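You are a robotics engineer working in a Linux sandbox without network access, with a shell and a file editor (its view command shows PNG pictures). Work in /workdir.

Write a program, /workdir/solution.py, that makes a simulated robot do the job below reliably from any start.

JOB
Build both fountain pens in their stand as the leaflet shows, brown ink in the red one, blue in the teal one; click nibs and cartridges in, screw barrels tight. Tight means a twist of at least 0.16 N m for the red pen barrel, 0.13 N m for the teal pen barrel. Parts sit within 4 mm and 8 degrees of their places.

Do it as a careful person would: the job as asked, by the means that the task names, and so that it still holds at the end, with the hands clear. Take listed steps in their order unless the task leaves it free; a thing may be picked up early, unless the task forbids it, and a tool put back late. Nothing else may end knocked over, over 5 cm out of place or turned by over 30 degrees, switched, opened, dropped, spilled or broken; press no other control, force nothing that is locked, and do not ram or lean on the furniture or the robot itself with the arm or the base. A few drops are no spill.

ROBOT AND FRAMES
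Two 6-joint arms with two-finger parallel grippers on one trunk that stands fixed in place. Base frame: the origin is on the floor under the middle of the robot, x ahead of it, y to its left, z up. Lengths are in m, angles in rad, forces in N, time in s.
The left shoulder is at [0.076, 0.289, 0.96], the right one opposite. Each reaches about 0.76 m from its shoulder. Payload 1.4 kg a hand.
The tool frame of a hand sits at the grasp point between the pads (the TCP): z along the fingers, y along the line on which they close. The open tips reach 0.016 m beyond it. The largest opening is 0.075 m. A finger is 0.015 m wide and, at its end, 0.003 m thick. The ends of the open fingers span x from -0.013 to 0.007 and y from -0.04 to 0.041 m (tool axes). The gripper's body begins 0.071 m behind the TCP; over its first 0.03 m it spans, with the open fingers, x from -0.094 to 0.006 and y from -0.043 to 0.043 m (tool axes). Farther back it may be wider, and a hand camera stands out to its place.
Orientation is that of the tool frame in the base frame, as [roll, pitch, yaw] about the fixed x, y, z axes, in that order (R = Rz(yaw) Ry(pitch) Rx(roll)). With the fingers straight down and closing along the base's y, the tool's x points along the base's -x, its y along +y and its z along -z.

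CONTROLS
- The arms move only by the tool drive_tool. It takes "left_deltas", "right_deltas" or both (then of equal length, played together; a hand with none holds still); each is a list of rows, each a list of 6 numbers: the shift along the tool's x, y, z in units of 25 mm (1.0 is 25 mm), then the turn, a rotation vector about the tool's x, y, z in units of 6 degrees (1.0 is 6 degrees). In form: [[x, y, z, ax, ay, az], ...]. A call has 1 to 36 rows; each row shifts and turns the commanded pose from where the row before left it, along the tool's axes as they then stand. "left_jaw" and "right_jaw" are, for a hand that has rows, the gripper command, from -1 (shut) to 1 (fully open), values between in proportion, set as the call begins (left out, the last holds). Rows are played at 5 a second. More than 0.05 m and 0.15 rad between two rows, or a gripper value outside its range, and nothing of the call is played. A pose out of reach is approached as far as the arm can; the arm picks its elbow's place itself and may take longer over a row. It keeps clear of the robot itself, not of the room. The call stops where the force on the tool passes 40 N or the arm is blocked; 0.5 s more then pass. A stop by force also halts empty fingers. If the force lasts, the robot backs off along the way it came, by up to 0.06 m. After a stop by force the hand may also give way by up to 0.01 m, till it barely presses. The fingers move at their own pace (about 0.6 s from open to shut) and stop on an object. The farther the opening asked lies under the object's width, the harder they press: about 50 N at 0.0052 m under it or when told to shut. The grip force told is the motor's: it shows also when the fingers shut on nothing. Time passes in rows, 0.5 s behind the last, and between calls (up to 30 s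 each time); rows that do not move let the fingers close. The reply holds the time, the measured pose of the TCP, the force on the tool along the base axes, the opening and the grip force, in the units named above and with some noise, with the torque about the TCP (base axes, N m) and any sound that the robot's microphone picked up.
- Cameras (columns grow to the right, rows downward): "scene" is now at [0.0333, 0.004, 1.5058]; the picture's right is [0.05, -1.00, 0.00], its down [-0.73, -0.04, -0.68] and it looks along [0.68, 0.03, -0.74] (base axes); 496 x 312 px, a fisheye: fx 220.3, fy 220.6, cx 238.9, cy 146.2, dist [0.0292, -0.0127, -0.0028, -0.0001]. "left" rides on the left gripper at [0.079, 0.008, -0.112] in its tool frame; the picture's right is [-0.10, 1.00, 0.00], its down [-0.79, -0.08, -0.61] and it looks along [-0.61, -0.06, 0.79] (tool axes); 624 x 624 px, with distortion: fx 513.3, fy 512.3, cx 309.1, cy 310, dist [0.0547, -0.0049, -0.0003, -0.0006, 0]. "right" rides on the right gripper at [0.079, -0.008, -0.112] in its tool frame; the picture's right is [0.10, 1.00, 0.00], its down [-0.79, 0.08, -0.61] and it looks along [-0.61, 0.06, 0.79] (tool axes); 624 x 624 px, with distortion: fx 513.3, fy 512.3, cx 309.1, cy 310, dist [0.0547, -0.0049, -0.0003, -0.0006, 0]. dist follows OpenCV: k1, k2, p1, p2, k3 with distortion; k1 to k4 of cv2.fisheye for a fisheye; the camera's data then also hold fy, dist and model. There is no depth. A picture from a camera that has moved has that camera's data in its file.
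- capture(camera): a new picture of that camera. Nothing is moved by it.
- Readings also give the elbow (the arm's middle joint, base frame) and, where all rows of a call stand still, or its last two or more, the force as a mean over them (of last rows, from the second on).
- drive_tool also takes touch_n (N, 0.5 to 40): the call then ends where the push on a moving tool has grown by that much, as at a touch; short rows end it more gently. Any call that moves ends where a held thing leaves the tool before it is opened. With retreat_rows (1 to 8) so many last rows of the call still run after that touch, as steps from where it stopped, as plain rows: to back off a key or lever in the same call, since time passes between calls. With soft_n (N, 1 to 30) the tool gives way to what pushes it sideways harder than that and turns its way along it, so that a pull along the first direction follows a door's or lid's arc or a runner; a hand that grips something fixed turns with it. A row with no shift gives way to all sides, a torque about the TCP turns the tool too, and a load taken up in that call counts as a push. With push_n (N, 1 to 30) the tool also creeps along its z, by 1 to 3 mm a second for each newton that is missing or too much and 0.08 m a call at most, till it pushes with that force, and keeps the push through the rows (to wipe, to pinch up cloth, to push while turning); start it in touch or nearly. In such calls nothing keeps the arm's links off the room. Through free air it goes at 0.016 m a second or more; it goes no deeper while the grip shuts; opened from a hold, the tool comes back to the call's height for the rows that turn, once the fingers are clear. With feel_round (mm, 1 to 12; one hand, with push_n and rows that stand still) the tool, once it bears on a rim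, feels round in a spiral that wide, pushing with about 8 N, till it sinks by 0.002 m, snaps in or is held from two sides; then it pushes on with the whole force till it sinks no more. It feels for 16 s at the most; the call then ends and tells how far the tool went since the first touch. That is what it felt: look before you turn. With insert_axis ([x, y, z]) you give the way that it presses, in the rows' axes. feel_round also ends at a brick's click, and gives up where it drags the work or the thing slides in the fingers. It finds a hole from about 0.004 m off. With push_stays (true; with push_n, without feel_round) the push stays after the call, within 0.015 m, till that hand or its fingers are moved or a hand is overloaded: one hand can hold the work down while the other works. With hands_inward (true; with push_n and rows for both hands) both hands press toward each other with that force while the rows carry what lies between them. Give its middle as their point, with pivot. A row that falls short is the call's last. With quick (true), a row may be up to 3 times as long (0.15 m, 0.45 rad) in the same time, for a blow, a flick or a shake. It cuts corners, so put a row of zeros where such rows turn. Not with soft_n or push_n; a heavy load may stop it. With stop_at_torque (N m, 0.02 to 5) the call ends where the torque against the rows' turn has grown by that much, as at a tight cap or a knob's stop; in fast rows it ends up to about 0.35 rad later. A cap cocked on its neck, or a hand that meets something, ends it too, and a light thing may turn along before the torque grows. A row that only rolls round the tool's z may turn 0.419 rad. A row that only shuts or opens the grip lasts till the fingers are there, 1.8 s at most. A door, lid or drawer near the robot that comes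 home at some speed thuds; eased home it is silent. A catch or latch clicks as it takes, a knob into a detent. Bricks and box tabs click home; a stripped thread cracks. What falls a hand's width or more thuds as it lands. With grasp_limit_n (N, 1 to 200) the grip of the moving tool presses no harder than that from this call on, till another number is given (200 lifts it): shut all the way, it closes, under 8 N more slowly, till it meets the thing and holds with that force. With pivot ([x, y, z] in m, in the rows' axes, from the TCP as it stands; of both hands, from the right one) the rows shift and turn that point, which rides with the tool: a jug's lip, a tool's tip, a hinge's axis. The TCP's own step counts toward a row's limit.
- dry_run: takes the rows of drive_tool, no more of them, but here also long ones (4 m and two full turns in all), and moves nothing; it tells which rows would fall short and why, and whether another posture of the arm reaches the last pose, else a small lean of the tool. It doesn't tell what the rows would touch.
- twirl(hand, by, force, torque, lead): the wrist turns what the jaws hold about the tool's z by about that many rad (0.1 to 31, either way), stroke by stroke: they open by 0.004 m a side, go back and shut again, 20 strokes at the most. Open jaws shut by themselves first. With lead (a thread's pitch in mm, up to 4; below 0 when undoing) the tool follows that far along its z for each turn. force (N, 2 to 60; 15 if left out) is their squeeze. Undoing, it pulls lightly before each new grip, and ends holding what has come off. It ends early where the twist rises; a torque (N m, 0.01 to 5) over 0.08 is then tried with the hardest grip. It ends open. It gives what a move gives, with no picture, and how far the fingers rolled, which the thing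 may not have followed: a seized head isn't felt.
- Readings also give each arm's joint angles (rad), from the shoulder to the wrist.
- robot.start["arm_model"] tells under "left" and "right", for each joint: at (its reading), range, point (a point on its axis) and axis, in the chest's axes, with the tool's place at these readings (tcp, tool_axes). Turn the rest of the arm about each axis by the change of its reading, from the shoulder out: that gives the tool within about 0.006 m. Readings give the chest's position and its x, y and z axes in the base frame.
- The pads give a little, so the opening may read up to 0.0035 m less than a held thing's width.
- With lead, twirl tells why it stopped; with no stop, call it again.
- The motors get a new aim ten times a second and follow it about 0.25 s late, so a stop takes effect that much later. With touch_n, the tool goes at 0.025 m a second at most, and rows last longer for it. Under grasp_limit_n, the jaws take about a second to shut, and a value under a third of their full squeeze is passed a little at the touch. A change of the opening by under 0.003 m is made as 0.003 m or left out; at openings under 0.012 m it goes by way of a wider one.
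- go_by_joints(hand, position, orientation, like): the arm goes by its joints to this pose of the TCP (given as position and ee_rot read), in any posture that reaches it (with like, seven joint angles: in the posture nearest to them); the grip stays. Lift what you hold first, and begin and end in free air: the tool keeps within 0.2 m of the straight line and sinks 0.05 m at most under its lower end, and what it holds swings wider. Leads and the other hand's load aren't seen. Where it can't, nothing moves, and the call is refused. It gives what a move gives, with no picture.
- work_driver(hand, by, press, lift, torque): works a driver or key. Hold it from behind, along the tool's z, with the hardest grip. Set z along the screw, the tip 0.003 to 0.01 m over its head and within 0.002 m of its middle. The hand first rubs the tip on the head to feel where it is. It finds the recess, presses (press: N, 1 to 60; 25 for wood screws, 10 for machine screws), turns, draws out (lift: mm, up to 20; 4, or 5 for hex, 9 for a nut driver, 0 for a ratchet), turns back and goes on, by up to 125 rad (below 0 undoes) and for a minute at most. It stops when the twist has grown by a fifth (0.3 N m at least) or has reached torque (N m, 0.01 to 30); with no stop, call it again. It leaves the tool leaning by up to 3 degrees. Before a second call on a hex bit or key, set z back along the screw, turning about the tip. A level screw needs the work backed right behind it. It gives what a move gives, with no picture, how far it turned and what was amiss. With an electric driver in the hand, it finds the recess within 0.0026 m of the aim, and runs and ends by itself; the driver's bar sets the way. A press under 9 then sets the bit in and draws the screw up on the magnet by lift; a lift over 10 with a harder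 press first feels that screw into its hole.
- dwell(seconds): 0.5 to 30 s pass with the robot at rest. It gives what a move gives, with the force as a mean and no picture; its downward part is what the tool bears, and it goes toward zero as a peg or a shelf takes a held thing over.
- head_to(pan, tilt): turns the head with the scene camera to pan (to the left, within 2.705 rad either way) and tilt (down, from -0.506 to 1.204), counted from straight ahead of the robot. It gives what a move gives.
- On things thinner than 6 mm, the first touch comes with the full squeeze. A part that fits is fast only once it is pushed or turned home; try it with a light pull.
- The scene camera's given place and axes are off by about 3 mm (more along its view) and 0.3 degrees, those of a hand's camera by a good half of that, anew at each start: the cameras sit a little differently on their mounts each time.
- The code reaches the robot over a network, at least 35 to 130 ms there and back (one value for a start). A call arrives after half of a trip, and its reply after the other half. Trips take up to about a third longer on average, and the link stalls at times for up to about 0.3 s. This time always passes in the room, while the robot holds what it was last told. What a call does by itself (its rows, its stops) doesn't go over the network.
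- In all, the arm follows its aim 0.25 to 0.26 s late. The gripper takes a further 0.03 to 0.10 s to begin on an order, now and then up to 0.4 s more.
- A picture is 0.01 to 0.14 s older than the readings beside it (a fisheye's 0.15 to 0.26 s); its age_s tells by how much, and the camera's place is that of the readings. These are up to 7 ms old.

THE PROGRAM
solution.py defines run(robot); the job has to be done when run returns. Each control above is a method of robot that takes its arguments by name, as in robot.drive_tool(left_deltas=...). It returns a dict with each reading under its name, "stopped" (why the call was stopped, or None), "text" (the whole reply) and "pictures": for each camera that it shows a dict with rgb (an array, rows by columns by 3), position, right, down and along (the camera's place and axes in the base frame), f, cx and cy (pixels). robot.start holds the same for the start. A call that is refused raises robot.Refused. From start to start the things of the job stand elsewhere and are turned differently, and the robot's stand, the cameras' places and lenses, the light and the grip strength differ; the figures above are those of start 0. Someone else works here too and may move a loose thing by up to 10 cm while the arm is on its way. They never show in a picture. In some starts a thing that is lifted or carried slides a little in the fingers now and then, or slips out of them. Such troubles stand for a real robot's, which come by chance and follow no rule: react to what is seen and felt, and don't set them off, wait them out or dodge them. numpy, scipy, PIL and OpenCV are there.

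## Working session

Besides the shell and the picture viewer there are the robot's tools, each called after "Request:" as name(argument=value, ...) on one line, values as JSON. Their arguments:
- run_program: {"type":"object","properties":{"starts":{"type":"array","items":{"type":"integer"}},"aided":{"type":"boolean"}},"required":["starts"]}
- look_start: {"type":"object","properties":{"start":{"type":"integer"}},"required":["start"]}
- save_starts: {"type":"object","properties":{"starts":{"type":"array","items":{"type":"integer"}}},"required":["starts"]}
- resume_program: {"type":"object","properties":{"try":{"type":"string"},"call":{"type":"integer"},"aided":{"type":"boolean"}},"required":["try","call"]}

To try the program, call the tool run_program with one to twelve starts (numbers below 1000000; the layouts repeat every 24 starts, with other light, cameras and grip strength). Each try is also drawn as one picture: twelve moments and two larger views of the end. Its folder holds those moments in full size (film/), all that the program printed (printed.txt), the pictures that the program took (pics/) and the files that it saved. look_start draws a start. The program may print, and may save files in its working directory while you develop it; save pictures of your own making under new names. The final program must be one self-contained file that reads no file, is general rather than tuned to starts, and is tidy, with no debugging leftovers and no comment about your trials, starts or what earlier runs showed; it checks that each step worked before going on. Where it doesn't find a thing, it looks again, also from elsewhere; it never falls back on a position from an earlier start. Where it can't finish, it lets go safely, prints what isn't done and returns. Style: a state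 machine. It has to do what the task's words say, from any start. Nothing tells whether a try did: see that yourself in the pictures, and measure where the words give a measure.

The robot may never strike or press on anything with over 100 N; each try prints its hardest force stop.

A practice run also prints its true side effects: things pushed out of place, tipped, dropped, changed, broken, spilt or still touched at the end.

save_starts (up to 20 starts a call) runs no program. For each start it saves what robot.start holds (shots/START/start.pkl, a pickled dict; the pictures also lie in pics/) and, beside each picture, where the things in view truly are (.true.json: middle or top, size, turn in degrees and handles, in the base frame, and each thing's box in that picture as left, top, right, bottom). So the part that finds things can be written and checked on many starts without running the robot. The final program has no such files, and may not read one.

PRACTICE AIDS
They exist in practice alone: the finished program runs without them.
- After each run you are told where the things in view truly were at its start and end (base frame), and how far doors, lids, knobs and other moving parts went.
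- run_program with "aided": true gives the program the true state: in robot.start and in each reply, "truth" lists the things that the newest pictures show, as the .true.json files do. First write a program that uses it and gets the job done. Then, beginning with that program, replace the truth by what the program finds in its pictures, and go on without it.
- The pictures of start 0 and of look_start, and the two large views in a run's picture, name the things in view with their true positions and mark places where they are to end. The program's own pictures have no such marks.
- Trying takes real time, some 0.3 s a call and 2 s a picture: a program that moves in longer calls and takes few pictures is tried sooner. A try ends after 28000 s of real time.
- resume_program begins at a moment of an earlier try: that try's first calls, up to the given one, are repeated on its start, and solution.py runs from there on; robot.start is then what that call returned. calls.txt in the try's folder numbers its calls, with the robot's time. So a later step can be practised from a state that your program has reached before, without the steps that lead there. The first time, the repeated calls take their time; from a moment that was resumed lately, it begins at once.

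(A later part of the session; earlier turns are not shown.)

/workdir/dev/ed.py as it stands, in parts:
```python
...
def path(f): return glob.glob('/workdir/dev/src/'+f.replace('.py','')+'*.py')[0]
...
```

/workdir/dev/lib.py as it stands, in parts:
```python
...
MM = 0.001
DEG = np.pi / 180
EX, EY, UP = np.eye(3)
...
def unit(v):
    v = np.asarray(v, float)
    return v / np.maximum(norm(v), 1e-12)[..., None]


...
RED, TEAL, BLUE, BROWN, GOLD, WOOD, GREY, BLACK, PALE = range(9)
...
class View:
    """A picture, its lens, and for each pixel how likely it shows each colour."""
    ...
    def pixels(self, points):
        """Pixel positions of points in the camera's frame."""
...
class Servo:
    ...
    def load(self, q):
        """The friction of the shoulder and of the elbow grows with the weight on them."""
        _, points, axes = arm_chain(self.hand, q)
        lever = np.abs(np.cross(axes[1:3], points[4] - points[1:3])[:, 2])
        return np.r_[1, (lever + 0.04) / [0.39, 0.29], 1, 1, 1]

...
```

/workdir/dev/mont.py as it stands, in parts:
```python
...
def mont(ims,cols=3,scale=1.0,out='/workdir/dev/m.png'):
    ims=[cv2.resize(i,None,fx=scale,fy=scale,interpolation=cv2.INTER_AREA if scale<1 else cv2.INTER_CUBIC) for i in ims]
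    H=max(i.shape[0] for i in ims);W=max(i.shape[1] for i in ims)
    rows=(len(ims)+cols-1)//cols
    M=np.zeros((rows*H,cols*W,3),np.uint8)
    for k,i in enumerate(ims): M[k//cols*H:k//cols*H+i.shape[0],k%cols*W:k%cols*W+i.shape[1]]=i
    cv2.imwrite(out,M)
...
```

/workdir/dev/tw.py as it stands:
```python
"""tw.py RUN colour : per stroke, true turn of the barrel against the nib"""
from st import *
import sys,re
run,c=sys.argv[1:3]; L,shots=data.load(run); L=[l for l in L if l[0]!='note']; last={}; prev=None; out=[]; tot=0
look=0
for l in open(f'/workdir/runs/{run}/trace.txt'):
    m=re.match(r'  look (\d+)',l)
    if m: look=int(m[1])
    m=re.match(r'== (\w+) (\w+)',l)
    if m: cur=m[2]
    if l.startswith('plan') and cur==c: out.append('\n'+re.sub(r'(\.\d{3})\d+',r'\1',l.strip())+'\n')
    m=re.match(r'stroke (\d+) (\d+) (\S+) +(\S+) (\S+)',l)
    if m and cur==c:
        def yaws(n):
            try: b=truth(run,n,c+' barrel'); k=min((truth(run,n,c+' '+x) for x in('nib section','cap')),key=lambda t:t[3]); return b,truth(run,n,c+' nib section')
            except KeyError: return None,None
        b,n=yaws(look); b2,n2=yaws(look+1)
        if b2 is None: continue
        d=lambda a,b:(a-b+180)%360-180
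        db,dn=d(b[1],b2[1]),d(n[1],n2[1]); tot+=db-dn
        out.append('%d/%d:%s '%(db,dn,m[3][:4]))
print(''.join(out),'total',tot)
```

```bash
cd /workdir/dev; export OMP_NUM_THREADS=1; for r in "035_start17 teal" "036_start4 teal" "036_start6 red" "036_start10 teal" "037_start40 red" "037_start35 teal" "037_start40 teal" "036_start1 teal"; do echo -n "$r: "; python3 tw.py $r | tail -1 | awk '{s=""; for(i=(NF>18?NF-17:1);i<=NF;i++) s=s" "$i; print s}'; done; grep "^stroke" ../runs/035_start17/trace.txt | sed -n '52,70p' | awk '{printf "%s/%s:%s h%.1f lean%.1f | ", $2,$3,$4,$5,$6}'
```

```text
035_start17 teal:  18/0:0.20 17/0:0.25 19/0:0.26 17/0:0.27 18/0:0.38 10/1:0.37 0/0:0.28 16/15:0.52 -1/0:0.29 1/0:0.33 0/0:0.30 0/0:0.35 0/1:0.34 0/0:0.31 0/0:0.37 1/1:0.37 total 1079.0
036_start4 teal:  100/0:0.10 100/0:0.06 98/0:0.09 99/0:0.09 100/0:0.07 99/0:0.09 98/0:0.09 100/0:0.07 99/0:0.07 50/0:0.11 35/1:0.28 5/0:0.22 0/0:0.22 1/1:0.23 0/0:0.24 0/1:0.20 total 1079.0
036_start6 red:  91/0:0.11 90/0:0.06 90/0:0.09 90/0:0.10 50/0:0.08 38/1:0.32 0/0:0.26 3/1:0.28 1/0:0.25 0/0:0.26 0/1:0.23 1/0:0.24 0/1:0.25 0/0:0.27 1/0:0.25 0/1:0.28 total 1080.0
036_start10 teal:  0/0:0.24 0/0:0.21 0/0:0.22 1/1:0.22 0/0:0.19 0/0:0.23 0/0:0.20 0/0:0.22 1/1:0.23 0/0:0.26 0/0:0.21 0/0:0.24 0/0:0.22 0/0:0.23 0/0:0.25 0/0:0.25 total 1080.0
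037_start40 red:  60/0:0.12 61/0:0.08 59/0:0.10 60/0:0.08 61/0:0.09 61/0:0.10 60/0:0.09 51/0:0.07 49/0:0.17 18/0:0.26 0/1:0.20 1/1:0.21 1/0:0.24 0/0:0.24 0/1:0.26 11/10:0.60 total 1081.0
037_start35 teal:  30/0:0.06 31/0:0.08 30/0:0.06 30/0:0.07 29/0:0.11 30/-1:0.06 30/0:0.07 30/1:0.04 30/0:0.09 29/-1:0.11 30/1:0.10 31/-1:0.10 29/0:0.08 30/0:0.10 28/0:0.25 8/2:0.48 total 1079.0
037_start40 teal:  1/1:0.25 1/1:0.28 1/0:0.24 0/0:0.27 1/2:0.27 total 1079.0
036_start1 teal:  100/1:0.06 98/-1:0.09 101/0:0.10 100/1:0.10 100/0:0.08 99/0:0.08 99/-1:0.09 100/1:0.08 100/0:0.08 100/0:0.13 50/0:0.06 34/0:0.35 2/2:0.46 total 1080.0
1040/32:0.217 h0.2 lean0.9 | 1060/32:0.242 h0.2 lean1.0 | 1080/32:0.271 h0.1 lean1.0 | 1100/32:0.204 h0.1 lean1.2 | 1120/32:0.253 h-0.1 lean1.1 | 1140/32:0.265 h-0.2 lean1.0 | 1160/32:0.276 h-0.2 lean1.0 | 1180/37:0.380 h-0.2 lean1.1 | 1200/42:0.379 h-0.2 lean1.3 | 1220/47:0.285 h-0.1 lean1.5 | 1240/47:0.524 h-0.0 lean1.5 | 1260/47:0.295 h0.0 lean1.6 | 1280/52:0.337 h-0.5 lean1.5 | 1300/57:0.300 h-0.4 lean1.3 | 1320/62:0.359 h-0.6 lean1.4 | 1340/67:0.340 h-0.7 lean1.4 | 1360/72:0.318 h-0.8 lean1.6 | 1380/77:0.373 h-0.9 lean1.6 | 1400/82:0.375 h-1.0 lean1.5 | 
```

Request:
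run_program(starts=[100,101,102,103,104,105,106,107,108,109,110,111])

```text
start 100: the program ran to its end; ended at 2053 s after 934 calls; force stops 0; side effects: none; picture: runs/039_start100/film.png
truly, at the start (base frame, m): pen stand middle [0.464, 0.006, 0.756], turned 178.0 degrees; red desk pen cap middle [0.515, 0.254, 0.794], turned 6.0 degrees; teal desk pen cap middle [0.479, -0.114, 0.794], turned 15.0 degrees; red nib section middle [0.519, 0.118, 0.748], turned -18.0 degrees; brown ink cartridge middle [0.43, -0.127, 0.793], turned 15.0 degrees; red pen barrel middle [0.565, 0.259, 0.823], turned 6.0 degrees; teal nib section middle [0.432, 0.144, 0.748], turned -127.0 degrees; teal pen barrel middle [0.527, -0.1, 0.823], turned 15.0 degrees; pen part holder middle [0.455, -0.12, 0.772], turned 15.0 degrees; pen part holder middle [0.49, 0.252, 0.772], turned 6.0 degrees
truly, at the end (base frame, m): pen stand middle [0.464, 0.005, 0.756], turned 178.0 degrees; red desk pen cap middle [0.509, 0.003, 0.778], turned -1.0 degrees; teal desk pen cap middle [0.419, 0.007, 0.778], turned -87.0 degrees; red nib section middle [0.509, 0.003, 0.8], turned 70.0 degrees; red pen barrel middle [0.509, 0.003, 0.857], turned 5.0 degrees; teal nib section middle [0.419, 0.007, 0.8], turned 13.0 degrees; teal pen barrel middle [0.419, 0.007, 0.857], turned -94.0 degrees; pen part holder middle [0.49, 0.252, 0.772], turned 6.0 degrees; pen part holder middle [0.455, -0.12, 0.772], turned 15.0 degrees
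The red cap is in.
The teal cap is in.
The red nib section is in.
The teal nib section is in.
The brown cartridge is in.
The blue cartridge is in.
The red barrel took a twist of 0.19 N m.
The red barrel is in.
The teal barrel took a twist of 0.46 N m.
The teal barrel is in.
Both pens are built.

start 101: the program ran to its end; ended at 1821 s after 886 calls; force stops 0; side effects: none; picture: runs/039_start101/film.png
truly, at the start (base frame, m): pen stand middle [0.492, -0.068, 0.756], turned 176.0 degrees; teal desk pen cap middle [0.524, -0.202, 0.794], turned -10.0 degrees; brown ink cartridge middle [0.475, -0.194, 0.793], turned -10.0 degrees; red pen barrel middle [0.553, 0.211, 0.823], turned -10.0 degrees; teal nib section middle [0.584, 0.034, 0.748], turned -73.0 degrees; teal pen barrel middle [0.574, -0.21, 0.823], turned -10.0 degrees; pen part holder middle [0.5, -0.198, 0.772], turned -10.0 degrees; pen part holder middle [0.479, 0.224, 0.772], turned -10.0 degrees
truly, at the end (base frame, m): pen stand middle [0.492, -0.067, 0.756], turned 176.0 degrees; red desk pen cap middle [0.537, -0.071, 0.778], turned -25.0 degrees; teal desk pen cap middle [0.447, -0.065, 0.778], turned -34.0 degrees; red nib section middle [0.537, -0.071, 0.8], turned 99.0 degrees; red pen barrel middle [0.537, -0.071, 0.857], turned -122.0 degrees; teal nib section middle [0.447, -0.065, 0.8], turned -130.0 degrees; teal pen barrel middle [0.447, -0.065, 0.857], turned -32.0 degrees; pen part holder middle [0.479, 0.224, 0.772], turned -10.0 degrees; pen part holder middle [0.5, -0.198, 0.772], turned -10.0 degrees
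The red cap is in.
The teal cap is in.
The red nib section is in.
The teal nib section is in.
The brown cartridge is in.
The blue cartridge is in.
The red barrel took a twist of 0.55 N m.
The red barrel is in.
The teal barrel took a twist of 0.37 N m.
The teal barrel is in.
Both pens are built.

start 102: the program ran to its end; ended at 1761 s after 842 calls; force stops 0; side effects: none; picture: runs/039_start102/film.png
truly, at the start (base frame, m): pen stand middle [0.434, 0.026, 0.756], turned -172.0 degrees; teal desk pen cap middle [0.447, -0.215, 0.794], turned -6.0 degrees; red nib section middle [0.4, -0.077, 0.748], turned 94.0 degrees; brown ink cartridge middle [0.397, -0.21, 0.793], turned -6.0 degrees; red pen barrel middle [0.51, 0.223, 0.823], turned 1.0 degrees; teal nib section middle [0.443, 0.135, 0.748], turned 156.0 degrees; blue ink cartridge middle [0.41, 0.221, 0.793], turned 1.0 degrees; teal pen barrel middle [0.496, -0.22, 0.823], turned -6.0 degrees; pen part holder middle [0.422, -0.212, 0.772], turned -6.0 degrees; pen part holder middle [0.435, 0.221, 0.772], turned 1.0 degrees; pen leaflet middle [0.662, 0.023, 0.873], turned -95.0 degrees
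truly, at the end (base frame, m): pen stand middle [0.434, 0.026, 0.756], turned -172.0 degrees; red desk pen cap middle [0.479, 0.032, 0.778], turned 3.0 degrees; teal desk pen cap middle [0.39, 0.019, 0.778], turned -3.0 degrees; red nib section middle [0.479, 0.032, 0.8], turned 158.0 degrees; red pen barrel middle [0.479, 0.032, 0.857], turned 13.0 degrees; teal nib section middle [0.39, 0.019, 0.8], turned -147.0 degrees; teal pen barrel middle [0.39, 0.019, 0.857], turned -49.0 degrees; pen part holder middle [0.435, 0.221, 0.772], turned 1.0 degrees; pen part holder middle [0.422, -0.212, 0.772], turned -6.0 degrees
The red cap is in.
The teal cap is in.
The red nib section is in.
The teal nib section is in.
The brown cartridge is in.
The blue cartridge is in.
The red barrel took a twist of 0.25 N m.
The red barrel is in.
The teal barrel took a twist of 0.20 N m.
The teal barrel is in.
Both pens are built.

start 103: the program ran to its end; ended at 2045 s after 1042 calls; force stops 0; side effects: none; picture: runs/039_start103/film.png
truly, at the start (base frame, m): pen stand middle [0.455, 0.096, 0.756], turned -27.0 degrees; red desk pen cap middle [0.425, 0.224, 0.794], turned 1.0 degrees; teal desk pen cap middle [0.45, -0.153, 0.794], turned -11.0 degrees; red nib section middle [0.406, -0.009, 0.748], turned 126.0 degrees; brown ink cartridge middle [0.401, -0.143, 0.793], turned -11.0 degrees; red pen barrel middle [0.475, 0.225, 0.823], turned 1.0 degrees; teal nib section middle [0.533, 0.308, 0.748], turned 90.0 degrees; blue ink cartridge middle [0.375, 0.223, 0.793], turned 1.0 degrees; teal pen barrel middle [0.499, -0.162, 0.823], turned -11.0 degrees; pen part holder middle [0.426, -0.148, 0.772], turned -11.0 degrees; pen part holder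 middle [0.4, 0.223, 0.772], turned 1.0 degrees; pen leaflet middle [0.674, 0.078, 0.873], turned -90.0 degrees
truly, at the end (base frame, m): pen stand middle [0.455, 0.096, 0.756], turned -27.0 degrees; red desk pen cap middle [0.415, 0.116, 0.778], turned -21.0 degrees; teal desk pen cap middle [0.495, 0.076, 0.778], turned -12.0 degrees; red nib section middle [0.415, 0.116, 0.8], turned 164.0 degrees; red pen barrel middle [0.415, 0.116, 0.857], turned 6.0 degrees; teal nib section middle [0.495, 0.076, 0.8], turned -170.0 degrees; teal pen barrel middle [0.495, 0.076, 0.857], turned -9.0 degrees; pen part holder middle [0.4, 0.223, 0.772], turned 1.0 degrees; pen part holder middle [0.426, -0.148, 0.772], turned -11.0 degrees
The teal cap is in.
The red cap is in.
teal nib section: the teal cap is not where it was
The teal nib section is in.
The red nib section is in.
The blue cartridge is in.
The brown cartridge is in.
The teal barrel took a twist of 0.45 N m.
teal barrel: the left arm was stopped (out of reach)
The teal barrel is in.
The red barrel took a twist of 0.38 N m.
The red barrel is in.
Both pens are built.

start 104: the program ran to its end; ended at 1697 s after 816 calls; force stops 0; side effects: none; picture: runs/039_start104/film.png
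truly, at the start (base frame, m): pen stand middle [0.446, 0.04, 0.756], turned 136.0 degrees; red desk pen cap middle [0.438, 0.226, 0.794], turned 6.0 degrees; teal desk pen cap middle [0.47, -0.173, 0.794], turned 3.0 degrees; red nib section middle [0.458, -0.257, 0.748], turned -102.0 degrees; brown ink cartridge middle [0.42, -0.176, 0.793], turned 3.0 degrees; red pen barrel middle [0.488, 0.231, 0.823], turned 6.0 degrees; teal nib section middle [0.321, -0.089, 0.748], turned -120.0 degrees; blue ink cartridge middle [0.388, 0.22, 0.793], turned 6.0 degrees; teal pen barrel middle [0.52, -0.171, 0.823], turned 3.0 degrees; pen part holder middle [0.445, -0.175, 0.772], turned 3.0 degrees; pen part holder middle [0.413, 0.223, 0.772], turned 6.0 degrees; pen leaflet middle [0.661, 0.008, 0.873], turned -88.0 degrees
truly, at the end (base frame, m): pen stand middle [0.446, 0.04, 0.756], turned 136.0 degrees; red desk pen cap middle [0.478, 0.009, 0.778], turned 4.0 degrees; teal desk pen cap middle [0.414, 0.072, 0.778], turned -14.0 degrees; red nib section middle [0.478, 0.009, 0.8], turned 152.0 degrees; red pen barrel middle [0.478, 0.009, 0.857], turned 48.0 degrees; teal nib section middle [0.414, 0.072, 0.8], turned -140.0 degrees; teal pen barrel middle [0.414, 0.072, 0.857], turned -48.0 degrees; pen part holder middle [0.413, 0.223, 0.772], turned 7.0 degrees; pen part holder middle [0.446, -0.173, 0.772], turned 3.0 degrees
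The red cap is in.
The teal cap is in.
The red nib section is in.
The teal nib section is in.
The brown cartridge is in.
The blue cartridge is in.
The red barrel took a twist of 0.23 N m.
The red barrel is in.
teal barrel: the right arm finds no free way
The teal barrel took a twist of 0.22 N m.
The teal barrel is in.
Both pens are built.

start 105: the program ran to its end; ended at 1779 s after 846 calls; force stops 0; side effects: none; picture: runs/039_start105/film.png
truly, at the start (base frame, m): pen stand middle [0.445, 0.063, 0.756], turned 30.0 degrees; teal desk pen cap middle [0.418, -0.127, 0.794], turned -2.0 degrees; red nib section middle [0.366, 0.192, 0.748], turned 125.0 degrees; brown ink cartridge middle [0.368, -0.126, 0.793], turned -2.0 degrees; red pen barrel middle [0.512, 0.29, 0.823], turned -2.0 degrees; teal nib section middle [0.352, 0.371, 0.748], turned 150.0 degrees; teal pen barrel middle [0.468, -0.129, 0.823], turned -2.0 degrees; pen part holder middle [0.393, -0.126, 0.772], turned -2.0 degrees; pen part holder middle [0.437, 0.292, 0.772], turned -2.0 degrees; pen leaflet middle [0.672, 0.058, 0.873], turned -87.0 degrees
truly, at the end (base frame, m): pen stand middle [0.446, 0.063, 0.756], turned 30.0 degrees; red desk pen cap middle [0.407, 0.04, 0.778], turned 2.0 degrees; teal desk pen cap middle [0.484, 0.085, 0.778], turned 14.0 degrees; red nib section middle [0.407, 0.04, 0.8], turned 159.0 degrees; red pen barrel middle [0.407, 0.04, 0.857], turned 34.0 degrees; teal nib section middle [0.484, 0.085, 0.8], turned -141.0 degrees; teal pen barrel middle [0.484, 0.085, 0.857], turned 33.0 degrees; pen part holder middle [0.437, 0.292, 0.772], turned -2.0 degrees; pen part holder middle [0.393, -0.126, 0.772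], turned -2.0 degrees
The teal cap is in.
The red cap is in.
The teal nib section is in.
The red nib section is in.
The blue cartridge is in.
The brown cartridge is in.
The teal barrel took a twist of 0.36 N m.
The teal barrel is in.
The red barrel took a twist of 0.29 N m.
The red barrel is in.
Both pens are built.

start 106: the program ran to its end; ended at 1994 s after 996 calls; force stops 0; side effects: none; picture: runs/039_start106/film.png
truly, at the start (base frame, m): pen stand middle [0.532, 0.01, 0.756], turned -83.0 degrees; red desk pen cap middle [0.49, 0.255, 0.794], turned 21.0 degrees; teal desk pen cap middle [0.538, -0.129, 0.794], turned -2.0 degrees; red nib section middle [0.652, -0.192, 0.748], turned -24.0 degrees; brown ink cartridge middle [0.488, -0.128, 0.793], turned -2.0 degrees; teal nib section middle [0.425, 0.121, 0.748], turned -103.0 degrees; blue ink cartridge middle [0.444, 0.237, 0.793], turned 21.0 degrees; teal pen barrel middle [0.588, -0.131, 0.823], turned -2.0 degrees; pen part holder middle [0.467, 0.246, 0.772], turned 21.0 degrees; pen part holder middle [0.513, -0.128, 0.772], turned -2.0 degrees; pen leaflet middle [0.724, 0.05, 0.873], turned -90.0 degrees
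truly, at the end (base frame, m): pen stand middle [0.531, 0.01, 0.756], turned -83.0 degrees; red desk pen cap middle [0.527, 0.055, 0.778], turned 30.0 degrees; teal desk pen cap middle [0.536, -0.034, 0.778], turned -49.0 degrees; red nib section middle [0.527, 0.055, 0.8], turned 153.0 degrees; red pen barrel middle [0.527, 0.055, 0.857], turned 3.0 degrees; teal nib section middle [0.536, -0.034, 0.8], turned 139.0 degrees; teal pen barrel middle [0.536, -0.034, 0.857], turned -15.0 degrees; pen part holder middle [0.467, 0.246, 0.772], turned 21.0 degrees; pen part holder middle [0.513, -0.129, 0.772], turned -2.0 degrees
The teal cap is in.
The red cap is in.
The teal nib section is in.
The red nib section is in.
blue cartridge: the left arm was stopped (stopped in row 1 (left hand): the arm was blocked; the commanded pose is now the measured one)
The blue cartridge is in.
The brown cartridge is in.
The teal barrel took a twist of 0.30 N m.
The teal barrel is in.
The red barrel took a twist of 0.49 N m.
The red barrel is in.
Both pens are built.

start 107: the program ran to its end; ended at 2516 s after 1366 calls; force stops 0; side effects: none; picture: runs/039_start107/film.png
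truly, at the start (base frame, m): pen stand middle [0.578, 0.021, 0.756], turned 47.0 degrees; teal desk pen cap middle [0.441, -0.101, 0.794], turned -43.0 degrees; red nib section middle [0.494, 0.112, 0.748], turned 128.0 degrees; brown ink cartridge middle [0.405, -0.066, 0.793], turned -43.0 degrees; red pen barrel middle [0.72, 0.168, 0.823], turned -25.0 degrees; teal nib section middle [0.446, 0.007, 0.748], turned 16.0 degrees; teal pen barrel middle [0.478, -0.135, 0.823], turned -43.0 degrees; pen part holder middle [0.423, -0.084, 0.772], turned -43.0 degrees; pen leaflet middle [0.7, -0.116, 0.873], turned -136.0 degrees
truly, at the end (base frame, m): pen stand middle [0.579, 0.021, 0.756], turned 47.0 degrees; red nib section middle [0.548, -0.012, 0.8], turned 136.0 degrees; red pen barrel middle [0.548, -0.012, 0.857], turned -39.0 degrees; teal pen barrel middle [0.61, 0.053, 0.857], turned 8.0 degrees; pen part holder middle [0.425, -0.083, 0.772], turned -43.0 degrees
The teal cap is in.
The red cap is in.
The teal nib section is in.
The red nib section is in.
blue cartridge: the left arm does not reach that far
blue cartridge: the left fingers closed to 0.0 mm
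blue cartridge: the left arm was stopped (stopped in row 3 (left hand): the arm was blocked; the commanded pose is now the measured one)
blue cartridge: the left arm was stopped (stopped in row 3 (left hand): the arm was blocked; the commanded pose is now the measured one)
The blue cartridge is in.
brown cartridge: the brown cartridge is not to be seen before the fingers
brown cartridge: the brown cartridge is not to be seen before the fingers
The brown cartridge is in.
The teal barrel took a twist of 0.29 N m.
The teal barrel is in.
The red barrel took a twist of 0.28 N m.
The red barrel is in.
Both pens are built.

start 108: the program ran to its end; ended at 1983 s after 969 calls; force stops 0; side effects: none; picture: runs/039_start108/film.png
truly, at the start (base frame, m): pen stand middle [0.399, 0.052, 0.756], turned 131.0 degrees; red desk pen cap middle [0.387, 0.23, 0.794], turned 8.0 degrees; teal desk pen cap middle [0.401, -0.131, 0.794], turned 9.0 degrees; red nib section middle [0.552, -0.168, 0.748], turned -75.0 degrees; brown ink cartridge middle [0.351, -0.14, 0.793], turned 9.0 degrees; red pen barrel middle [0.436, 0.237, 0.823], turned 8.0 degrees; teal nib section middle [0.427, 0.309, 0.748], turned -18.0 degrees; teal pen barrel middle [0.45, -0.123, 0.823], turned 9.0 degrees; pen part holder middle [0.376, -0.136, 0.772], turned 9.0 degrees; pen part holder middle [0.362, 0.226, 0.772], turned 8.0 degrees; pen leaflet middle [0.62, 0.079, 0.873], turned -91.0 degrees
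truly, at the end (base frame, m): pen stand middle [0.4, 0.052, 0.756], turned 131.0 degrees; red desk pen cap middle [0.429, 0.018, 0.778], turned -2.0 degrees; teal desk pen cap middle [0.37, 0.085, 0.778], turned -43.0 degrees; red nib section middle [0.429, 0.018, 0.8], turned 147.0 degrees; red pen barrel middle [0.429, 0.018, 0.857], turned 58.0 degrees; teal nib section middle [0.37, 0.085, 0.8], turned -154.0 degrees; teal pen barrel middle [0.37, 0.085, 0.857], turned -16.0 degrees; pen part holder middle [0.362, 0.226, 0.772], turned 8.0 degrees; pen part holder middle [0.377, -0.136, 0.772], turned 10.0 degrees
The red cap is in.
The teal cap is in.
red nib section: it is not where it was
The red nib section is in.
teal nib section: it is not to be seen in the fingers
The teal nib section is in.
The brown cartridge is in.
The blue cartridge is in.
The red barrel took a twist of 0.30 N m.
The red barrel is in.
teal barrel: the right arm was stopped (out of reach)
The teal barrel took a twist of 0.35 N m.
The teal barrel is in.
Both pens are built.

start 109: the program ran to its end; ended at 1806 s after 901 calls; force stops 0; side effects: none; picture: runs/039_start109/film.png
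truly, at the start (base frame, m): pen stand middle [0.483, -0.077, 0.756], turned -21.0 degrees; red desk pen cap middle [0.548, 0.17, 0.794], turned -20.0 degrees; teal desk pen cap middle [0.548, -0.213, 0.794], turned 7.0 degrees; brown ink cartridge middle [0.498, -0.219, 0.793], turned 7.0 degrees; red pen barrel middle [0.595, 0.152, 0.823], turned -20.0 degrees; teal nib section middle [0.542, 0.049, 0.748], turned 98.0 degrees; teal pen barrel middle [0.597, -0.207, 0.823], turned 7.0 degrees; pen part holder middle [0.523, -0.216, 0.772], turned 7.0 degrees; pen part holder middle [0.525, 0.178, 0.772], turned -20.0 degrees
truly, at the end (base frame, m): pen stand middle [0.483, -0.077, 0.756], turned -21.0 degrees; red desk pen cap middle [0.441, -0.061, 0.778], turned -35.0 degrees; teal desk pen cap middle [0.525, -0.093, 0.778], turned 11.0 degrees; red nib section middle [0.441, -0.061, 0.8], turned 118.0 degrees; red pen barrel middle [0.441, -0.061, 0.857], turned -70.0 degrees; teal nib section middle [0.525, -0.093, 0.8], turned 116.0 degrees; teal pen barrel middle [0.525, -0.093, 0.857], turned 8.0 degrees; pen part holder middle [0.519, -0.189, 0.772], turned 6.0 degrees; pen part holder middle [0.525, 0.178, 0.772], turned -21.0 degrees
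The teal cap is in.
The red cap is in.
The teal nib section is in.
The red nib section is in.
The blue cartridge is in.
The brown cartridge is in.
The teal barrel took a twist of 0.22 N m.
The teal barrel is in.
The red barrel took a twist of 0.35 N m.
The red barrel is in.
Both pens are built.

start 110: the program ran to its end; ended at 1890 s after 884 calls; force stops 0; side effects: none; picture: runs/039_start110/film.png
truly, at the start (base frame, m): pen stand middle [0.36, 0.112, 0.756], turned 174.0 degrees; red desk pen cap middle [0.377, 0.221, 0.794], turned -11.0 degrees; teal desk pen cap middle [0.437, -0.176, 0.794], turned -11.0 degrees; red nib section middle [0.394, -0.065, 0.748], turned -73.0 degrees; brown ink cartridge middle [0.388, -0.166, 0.793], turned -11.0 degrees; red pen barrel middle [0.426, 0.211, 0.823], turned -11.0 degrees; teal nib section middle [0.487, 0.305, 0.748], turned -7.0 degrees; blue ink cartridge middle [0.328, 0.23, 0.793], turned -11.0 degrees; teal pen barrel middle [0.486, -0.186, 0.823], turned -11.0 degrees; pen part holder middle [0.352, 0.225, 0.772], turned -11.0 degrees; pen part holder middle [0.412, -0.171, 0.772], turned -11.0 degrees; pen leaflet middle [0.626, 0.06, 0.873], turned -91.0 degrees
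truly, at the end (base frame, m): pen stand middle [0.36, 0.112, 0.756], turned 174.0 degrees; red desk pen cap middle [0.405, 0.108, 0.778], turned -55.0 degrees; teal desk pen cap middle [0.315, 0.117, 0.778], turned 26.0 degrees; red nib section middle [0.405, 0.108, 0.8], turned -178.0 degrees; red pen barrel middle [0.405, 0.108, 0.857], turned -98.0 degrees; teal nib section middle [0.315, 0.117, 0.8], turned -36.0 degrees; teal pen barrel middle [0.315, 0.117, 0.857], turned 55.0 degrees; pen part holder middle [0.352, 0.225, 0.772], turned -11.0 degrees; pen part holder middle [0.412, -0.171, 0.772], turned -11.0 degrees
The red cap is in.
The teal cap is in.
The red nib section is in.
The teal nib section is in.
The brown cartridge is in.
The blue cartridge is in.
The red barrel took a twist of 0.35 N m.
The red barrel is in.
The teal barrel took a twist of 0.30 N m.
The teal barrel is in.
Both pens are built.

start 111: the program ran to its end; ended at 1826 s after 941 calls; force stops 0; side effects: none; picture: runs/039_start111/film.png
truly, at the start (base frame, m): pen stand middle [0.567, -0.034, 0.756], turned -94.0 degrees; teal desk pen cap middle [0.517, -0.177, 0.794], turned 3.0 degrees; red nib section middle [0.433, -0.061, 0.748], turned 171.0 degrees; brown ink cartridge middle [0.467, -0.18, 0.793], turned 3.0 degrees; teal nib section middle [0.442, 0.047, 0.748], turned 45.0 degrees; teal pen barrel middle [0.567, -0.175, 0.823], turned 3.0 degrees; pen part holder middle [0.492, -0.179, 0.772], turned 3.0 degrees; pen part holder middle [0.456, 0.218, 0.772], turned -9.0 degrees
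truly, at the end (base frame, m): pen stand middle [0.567, -0.034, 0.756], turned -94.0 degrees; teal desk pen cap middle [0.564, -0.079, 0.778], turned -12.0 degrees; red pen barrel middle [0.57, 0.011, 0.857], turned -23.0 degrees; teal nib section middle [0.564, -0.079, 0.8], turned 169.0 degrees; teal pen barrel middle [0.564, -0.079, 0.857], turned 81.0 degrees; pen part holder middle [0.456, 0.218, 0.772], turned -9.0 degrees; pen part holder middle [0.491, -0.179, 0.772], turned 2.0 degrees
The red cap is in.
The teal cap is in.
The red nib section is in.
The teal nib section is in.
The brown cartridge is in.
The blue cartridge is in.
The red barrel took a twist of 0.36 N m.
The red barrel is in.
The teal barrel took a twist of 0.21 N m.
The teal barrel is in.
Both pens are built.
```

```bash
cd /workdir; ls runs/039_start107/pics | head -4; ls runs/039_start107/pics | wc -l; cat runs/039_start107/pics/$(ls runs/039_start107/pics | grep json | sed -n 20p) | head -c 700; echo; cat dev/data.py dev/mont.py; sed -n '/^class View/,/def pixels/p' dev/src/c_vision.py | head -40
```

```text
000_left.json
000_left.png
000_right.json
000_right.png
438
{"position": [0.5976, -0.091, 0.8559], "right": [-0.9918, 0.1179, -0.0506], "down": [-0.0758, -0.2196, 0.9726], "along": [0.1036, 0.9685, 0.2267], "f": 513.3, "cx": 309.1, "cy": 310.0, "fy": 512.3, "dist": [0.0547, -0.0049, -0.0003, -0.0006, 0], "model": "radial", "age_s": 0.025}
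import pickle,glob,json,cv2,numpy as np,os
def load(run):
    run=sorted(glob.glob(f'/workdir/runs/{run}*'),key=len)[0]
    L=pickle.load(open(run+'/log.pkl','rb'))
    files={c:sorted(glob.glob(f'{run}/pics/*_{c}.png'),key=lambda f:int(os.path.basename(f).split('_')[0])) for c in('left','right','scene')}
    idx={c:0 for c in files}; shots=[]; last=None
    for n,k,r in L:
        if 'left_position' in r: last=r
        for c,p in r.get('pictures',{}).items():
            f=files[c][idx[c]]; idx[c]+=1
            p=dict(p); p['file']=f
            shots.append(dict(cam=c,pic=p,r=last,truth=r.get('truth')))
    return L,shots
def rgb(s):
    p=dict(s['pic']); p['rgb']=cv2.imread(p['file'])[:,:,::-1].copy(); return p
import cv2,glob,numpy as np,sys
def mont(ims,cols=3,scale=1.0,out='/workdir/dev/m.png'):
    ims=[cv2.resize(i,None,fx=scale,fy=scale,interpolation=cv2.INTER_AREA if scale<1 else cv2.INTER_CUBIC) for i in ims]
    H=max(i.shape[0] for i in ims);W=max(i.shape[1] for i in ims)
    rows=(len(ims)+cols-1)//cols
    M=np.zeros((rows*H,cols*W,3),np.uint8)
    for k,i in enumerate(ims): M[k//cols*H:k//cols*H+i.shape[0],k%cols*W:k%cols*W+i.shape[1]]=i
    cv2.imwrite(out,M)
if __name__=='__main__':
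    cols=int(sys.argv[1]);sc=float(sys.argv[2]);ims=[]
    for f in sys.argv[3:]:
        im=cv2.imread(f)
        if 'scene' not in f and 'film' not in f: im=im[::-1,::-1].copy()
        cv2.putText(im,f.split('/')[-1][:-4],(5,25),0,0.9,(0,255,255),2); ims.append(im)
    mont(ims,cols,sc)
class View:
    """A picture, its lens, and for each pixel how likely it shows each colour."""

    def __init__(self, camera, picture):
        self.camera = camera
        self.fisheye = picture.get("model") == "fisheye"
        self.image = cv2.GaussianBlur(picture["rgb"].astype(np.float32), (0, 0), 0.4 if self.fisheye else 0.7)
        self.size = np.array(self.image.shape[1::-1])
        axes = np.array([picture["right"], picture["down"], picture["along"]], float).T
        self.given = Pose(Rotation.from_matrix(axes).as_matrix(), picture["position"])
        self.focal = np.array([picture["f"], picture.get("fy", picture["f"])], float)
        self.middle = np.array([picture["cx"], picture["cy"]], float)
        self.dist = np.array(picture["dist"], float)
        self.features = self.colour_features()
        self.likely = self.classify()
        self.blurred = {}

    def colour_features(self):
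        log = np.log(self.image + 10)
        bright = log.max(2)
        rg, bg = log[..., 0] - log[..., 1], log[..., 2] - log[..., 1]
        plain = (np.abs(rg) < 0.2) & (np.abs(bg + 0.05) < 0.27)
        level = np.percentile(bright[plain], 88) if plain.any() else bright.max()
        pale = plain & (bright > level - 0.3)
        cast = (np.median(rg[pale]) - 0.02, np.median(bg[pale]) + 0.06) if pale.any() else (0, 0)
        return np.dstack([rg - cast[0], bg - cast[1], bright - level]).astype(np.float32)

    def classify(self):
        likely = np.zeros((PALE + 1,) + self.image.shape[:2], np.float32)
        planes = cv2.split(self.features)
        for colour, (weight, mean, spread) in (HEAD_COLOURS if self.fisheye else HAND_COLOURS).items():
            square = sum(((plane - np.float32(m)) / np.float32(s)) ** 2 for plane, m, s in zip(planes, mean, spread))
            likely[colour] = np.float32(weight / np.prod(spread)) / (1 + square / 8) ** 5
        return likely / likely.sum(0)

    def colour_map(self, colour, blur=0):
        if blur and (colour, blur) not in self.blurred:
            self.blurred[colour, blur] = cv2.GaussianBlur(self.likely[colour], (0, 0), blur)
        return self.blurred[colour, blur] if blur else self.likely[colour]
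```

```bash
cd /workdir/dev; export OMP_NUM_THREADS=1; cat > t36.py <<'E'
import glob,json,os,sys,cv2,numpy as np
from lib import *
from mont import mont
ST={112:(.405,.037,43),113:(.543,.092,78),114:(.413,-.08,-34),115:(.45,.055,77),116:(.446,-.022,90),117:(.444,.015,-98),118:(.481,.07,63),119:(.364,-.018,177),120:(.574,.016,-91),121:(.508,.034,146),122:(.428,-.063,155),123:(.38,.07,-37),
100:(.464,.006,178),101:(.492,-.068,176),102:(.434,.026,-172),103:(.455,.096,-27),104:(.446,.04,136),105:(.445,.063,30),106:(.532,.01,-83),107:(.578,.021,47),108:(.399,.052,131),109:(.483,-.077,-21),110:(.36,.112,174),111:(.567,-.034,-94)}
ims=[]
for s in map(int,sys.argv[1:]):
    d=glob.glob('../runs/03[89]_start%d'%s)[0]; x,y,a=ST[s]; u=np.array([np.cos(a*DEG),np.sin(a*DEG),0])
    fs=sorted([f for f in glob.glob(d+'/pics/*.json') if 'scene' not in f],key=lambda f:int(os.path.basename(f).split('_')[0]))
    # the last side view in which a bare blue or brown cartridge stands over a gold collar, for each socket
    for sign in (1,-1):
        c=np.array([x,y,.835])+sign*.045*u; best=None
        for f in fs[::-1]:
            p=json.load(open(f)); R=np.array([p['right'],p['down'],p['along']]).T; q=R.T@(c-p['position']); sight=unit(c-p['position'])
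            if not(.12<q[2]<.36 and -.62<sight[2]<.2 and max(abs(q[:2]/q[2]))<.45): continue
            p['rgb']=cv2.imread(f[:-4]+'png')[:,:,::-1].copy(); v=View('left',p); k=513/q[2]*MM; uv=v.pixels(q[None])[0]
            up=v.pixels((q+R.T@UP*.01)[None])[0]-uv; ang=np.degrees(np.arctan2(up[0],-up[1]))
            M=cv2.getRotationMatrix2D(tuple(map(float,uv)),ang,3/k); M[:,2]+=np.array([90,150])-uv
            W=lambda im:cv2.warpAffine(im,M,(180,300),flags=cv2.INTER_CUBIC)
            ink=np.maximum(W(v.likely[BLUE]),W(v.likely[BROWN]))>.5; gold=W(v.likely[GOLD])>.5
            n,_,st,mid=cv2.connectedComponentsWithStats(ink.astype(np.uint8))
            for i in range(1,n):
                X,Y,w,h,A=st[i]
                if 50<h<110 and 12<w<36 and A>.5*w*h and abs(mid[i][0]-90)<42 and gold[Y+h:Y+h+30,X:X+w].mean()>.3: best=(M,p['rgb'],f,X+w/2,Y+h)
            if best: break
        if best:
            M,rgb,f,X,Y=best; M=M.copy(); M[:,2]+=np.array([60-X,125-Y]); o=cv2.warpAffine(rgb[:,:,::-1],M,(120,290),flags=cv2.INTER_CUBIC)
        else: o=np.zeros((290,120,3),np.uint8); f='/none'
        cv2.putText(o,'%d %s'%(s,os.path.basename(f)[:3]),(2,14),0,.5,(255,0,255),2); ims.append(o)
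mont(ims,12,1.0,out='/workdir/dev/ink%s.png'%sys.argv[1])
E
(python3 t36.py 100 101 102 103 104 105 106 107 108 109 110 111 &  python3 t36.py 112 113 114 115 116 117 118 119 120 121 122 123; wait); python3 -c "
import cv2,numpy as np; cv2.imwrite('m.png',np.vstack([cv2.imread('ink100.png'),cv2.imread('ink112.png')]))"; echo ok
```

```text
ok
```

View /workdir/dev/m.png

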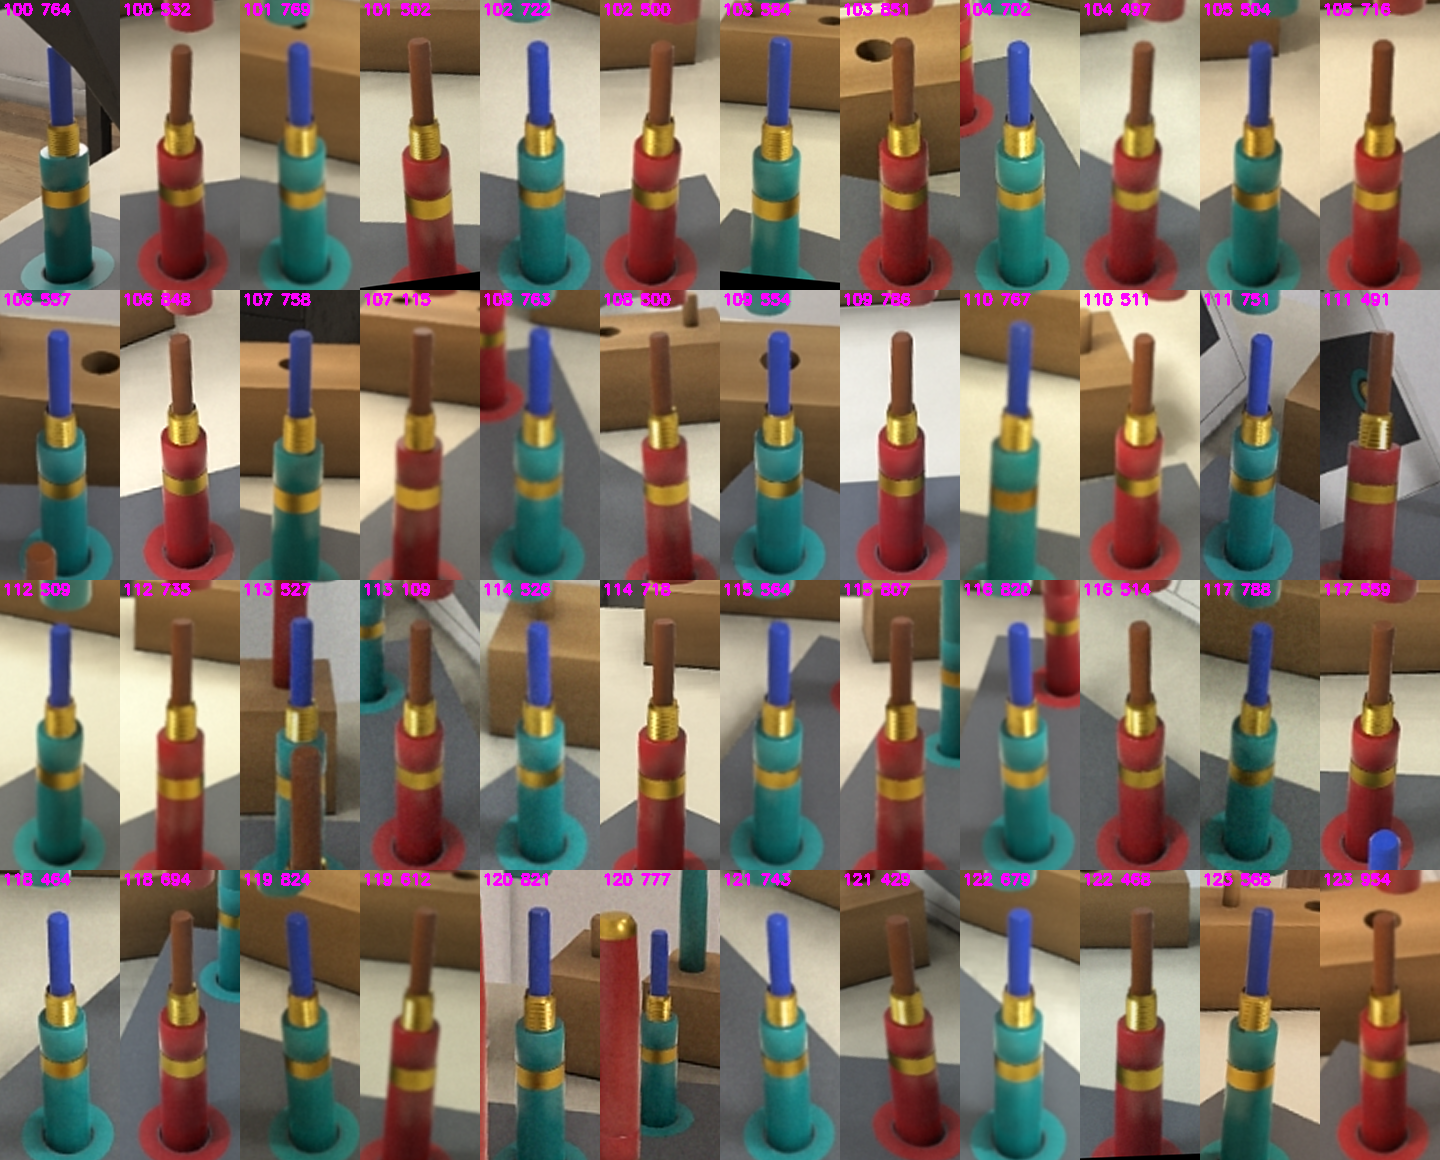

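```bash
cd /workdir && cmp solution.py dev/final_038.py && echo same && wc -l solution.py && python -m py_compile solution.py && grep -nE "open\(|np\.load|pickle|imwrite|imread|truth" solution.py; cat dev/t36.py; ls runs/038_start120; ls runs/038_start120/pics | grep png | tr '\n' ' '; cat runs/038_start120/printed.txt
```

```text
same
2887 solution.py
import glob,json,os,sys,cv2,numpy as np
from lib import *
from mont import mont
ST={112:(.405,.037,43),113:(.543,.092,78),114:(.413,-.08,-34),115:(.45,.055,77),116:(.446,-.022,90),117:(.444,.015,-98),118:(.481,.07,63),119:(.364,-.018,177),120:(.574,.016,-91),121:(.508,.034,146),122:(.428,-.063,155),123:(.38,.07,-37),
100:(.464,.006,178),101:(.492,-.068,176),102:(.434,.026,-172),103:(.455,.096,-27),104:(.446,.04,136),105:(.445,.063,30),106:(.532,.01,-83),107:(.578,.021,47),108:(.399,.052,131),109:(.483,-.077,-21),110:(.36,.112,174),111:(.567,-.034,-94)}
ims=[]
for s in map(int,sys.argv[1:]):
    d=glob.glob('../runs/03[89]_start%d'%s)[0]; x,y,a=ST[s]; u=np.array([np.cos(a*DEG),np.sin(a*DEG),0])
    fs=sorted([f for f in glob.glob(d+'/pics/*.json') if 'scene' not in f],key=lambda f:int(os.path.basename(f).split('_')[0]))
    # the last side view in which a bare blue or brown cartridge stands over a gold collar, for each socket
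    for sign in (1,-1):
        c=np.array([x,y,.835])+sign*.045*u; best=None
        for f in fs[::-1]:
            p=json.load(open(f)); R=np.array([p['right'],p['down'],p['along']]).T; q=R.T@(c-p['position']); sight=unit(c-p['position'])
            if not(.12<q[2]<.36 and -.62<sight[2]<.2 and max(abs(q[:2]/q[2]))<.45): continue
            p['rgb']=cv2.imread(f[:-4]+'png')[:,:,::-1].copy(); v=View('left',p); k=513/q[2]*MM; uv=v.pixels(q[None])[0]
            up=v.pixels((q+R.T@UP*.01)[None])[0]-uv; ang=np.degrees(np.arctan2(up[0],-up[1]))
            M=cv2.getRotationMatrix2D(tuple(map(float,uv)),ang,3/k); M[:,2]+=np.array([90,150])-uv
            W=lambda im:cv2.warpAffine(im,M,(180,300),flags=cv2.INTER_CUBIC)
            ink=np.maximum(W(v.likely[BLUE]),W(v.likely[BROWN]))>.5; gold=W(v.likely[GOLD])>.5
            n,_,st,mid=cv2.connectedComponentsWithStats(ink.astype(np.uint8))
            for i in range(1,n):
                X,Y,w,h,A=st[i]
                if 50<h<110 and 12<w<36 and A>.5*w*h and abs(mid[i][0]-90)<42 and gold[Y+h:Y+h+30,X:X+w].mean()>.3: best=(M,p['rgb'],f,X+w/2,Y+h)
            if best: break
        if best:
            M,rgb,f,X,Y=best; M=M.copy(); M[:,2]+=np.array([60-X,125-Y]); o=cv2.warpAffine(rgb[:,:,::-1],M,(120,290),flags=cv2.INTER_CUBIC)
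        else: o=np.zeros((290,120,3),np.uint8); f='/none'
        cv2.putText(o,'%d %s'%(s,os.path.basename(f)[:3]),(2,14),0,.5,(255,0,255),2); ims.append(o)
mont(ims,12,1.0,out='/workdir/dev/ink%s.png'%sys.argv[1])
calls.txt
film
film.png
pics
printed.txt
solution.py
000_left.png 000_right.png 000_scene.png 007_scene.png 011_left.png 014_left.png 018_left.png 024_left.png 029_left.png 034_right.png 040_left.png 041_right.png 058_right.png 063_left.png 064_right.png 070_right.png 073_right.png 079_right.png 083_right.png 091_right.png 095_left.png 1004_left.png 1011_left.png 1016_left.png 1023_left.png 1030_left.png 1037_left.png 1047_left.png 1054_left.png 1061_left.png 1070_left.png 1079_left.png 107_right.png 1084_left.png 108_left.png 1093_left.png 1116_scene.png 1120_right.png 1124_right.png 1127_right.png 1134_right.png 1151_left.png 1154_left.png 1159_left.png 1164_left.png 1180_right.png 125_left.png 129_left.png 130_right.png 138_right.png 141_right.png 144_right.png 149_right.png 152_right.png 162_right.png 167_right.png 170_right.png 176_right.png 182_right.png 187_right.png 191_left.png 196_right.png 197_left.png 200_left.png 205_left.png 206_right.png 213_left.png 216_left.png 221_left.png 233_left.png 237_left.png 240_left.png 247_left.png 256_left.png 261_left.png 264_right.png 269_left.png 270_right.png 282_right.png 286_left.png 287_right.png 294_right.png 297_right.png 302_right.png 317_right.png 325_left.png 328_left.png 333_left.png 337_left.png 340_left.png 343_right.png 348_left.png 349_right.png 357_right.png 368_left.png 369_right.png 376_right.png 379_right.png 382_right.png 385_right.png 388_right.png 392_left.png 409_right.png 410_left.png 430_left.png 433_right.png 434_left.png 437_left.png 448_left.png 449_right.png 453_left.png 456_left.png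 459_left.png 462_left.png 468_left.png 472_right.png 487_left.png 488_right.png 507_right.png 512_left.png 513_right.png 521_left.png 524_left.png 531_left.png 543_scene.png 547_left.png 554_left.png 557_left.png 564_left.png 574_scene.png 578_left.png 583_left.png 586_left.png 592_left.png 603_right.png 606_right.png 611_right.png 623_right.png 632_right.png 644_right.png 655_right.png 663_right.png 670_right.png 679_right.png 689_right.png 696_right.png 705_right.png 715_right.png 724_right.png 734_right.png 742_right.png 749_right.png 756_right.png 762_right.png 777_left.png 780_left.png 783_left.png 791_right.png 794_right.png 801_right.png 806_right.png 810_right.png 813_left.png 820_right.png 821_left.png 839_left.png 843_left.png 844_right.png 850_right.png 853_right.png 860_right.png 871_left.png 874_left.png 879_left.png 885_left.png 892_left.png 899_left.png 906_left.png 913_left.png 921_left.png 928_left.png 935_left.png 942_left.png 949_left.png 958_left.png 966_left.png 973_left.png 980_left.png 989_left.png 996_left.png The red cap is in.
The teal cap is in.
The red nib section is in.
The teal nib section is in.
The brown cartridge is in.
The blue cartridge is in.
red barrel: the right arm finds no free way
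red barrel: the right arm finds no free way
The red barrel took a twist of 0.25 N m.
The red barrel is in.
teal barrel: the left arm was stopped (out of reach)
The teal barrel took a twist of 0.30 N m.
The teal barrel is in.
Both pens are built.
```

```bash
cd /workdir/runs/038_start120/pics && python -c "
import cv2,numpy as np
n=['410_left','430_left','434_left','437_left','448_left','449_right','453_left','456_left','459_left','462_left','468_left','472_right','487_left','488_right','507_right','512_left','513_right','521_left','524_left','531_left']
ims=[]
for f in n:
    i=cv2.resize(cv2.imread(f+'.png'),(380,380),interpolation=cv2.INTER_AREA); cv2.putText(i,f,(4,18),0,.6,(255,0,255),2); ims.append(i)
cv2.imwrite('/workdir/dev/chk120.png',np.vstack([np.hstack(ims[k:k+5]) for k in range(0,20,5)]))
"
```

```text
(no output)
```

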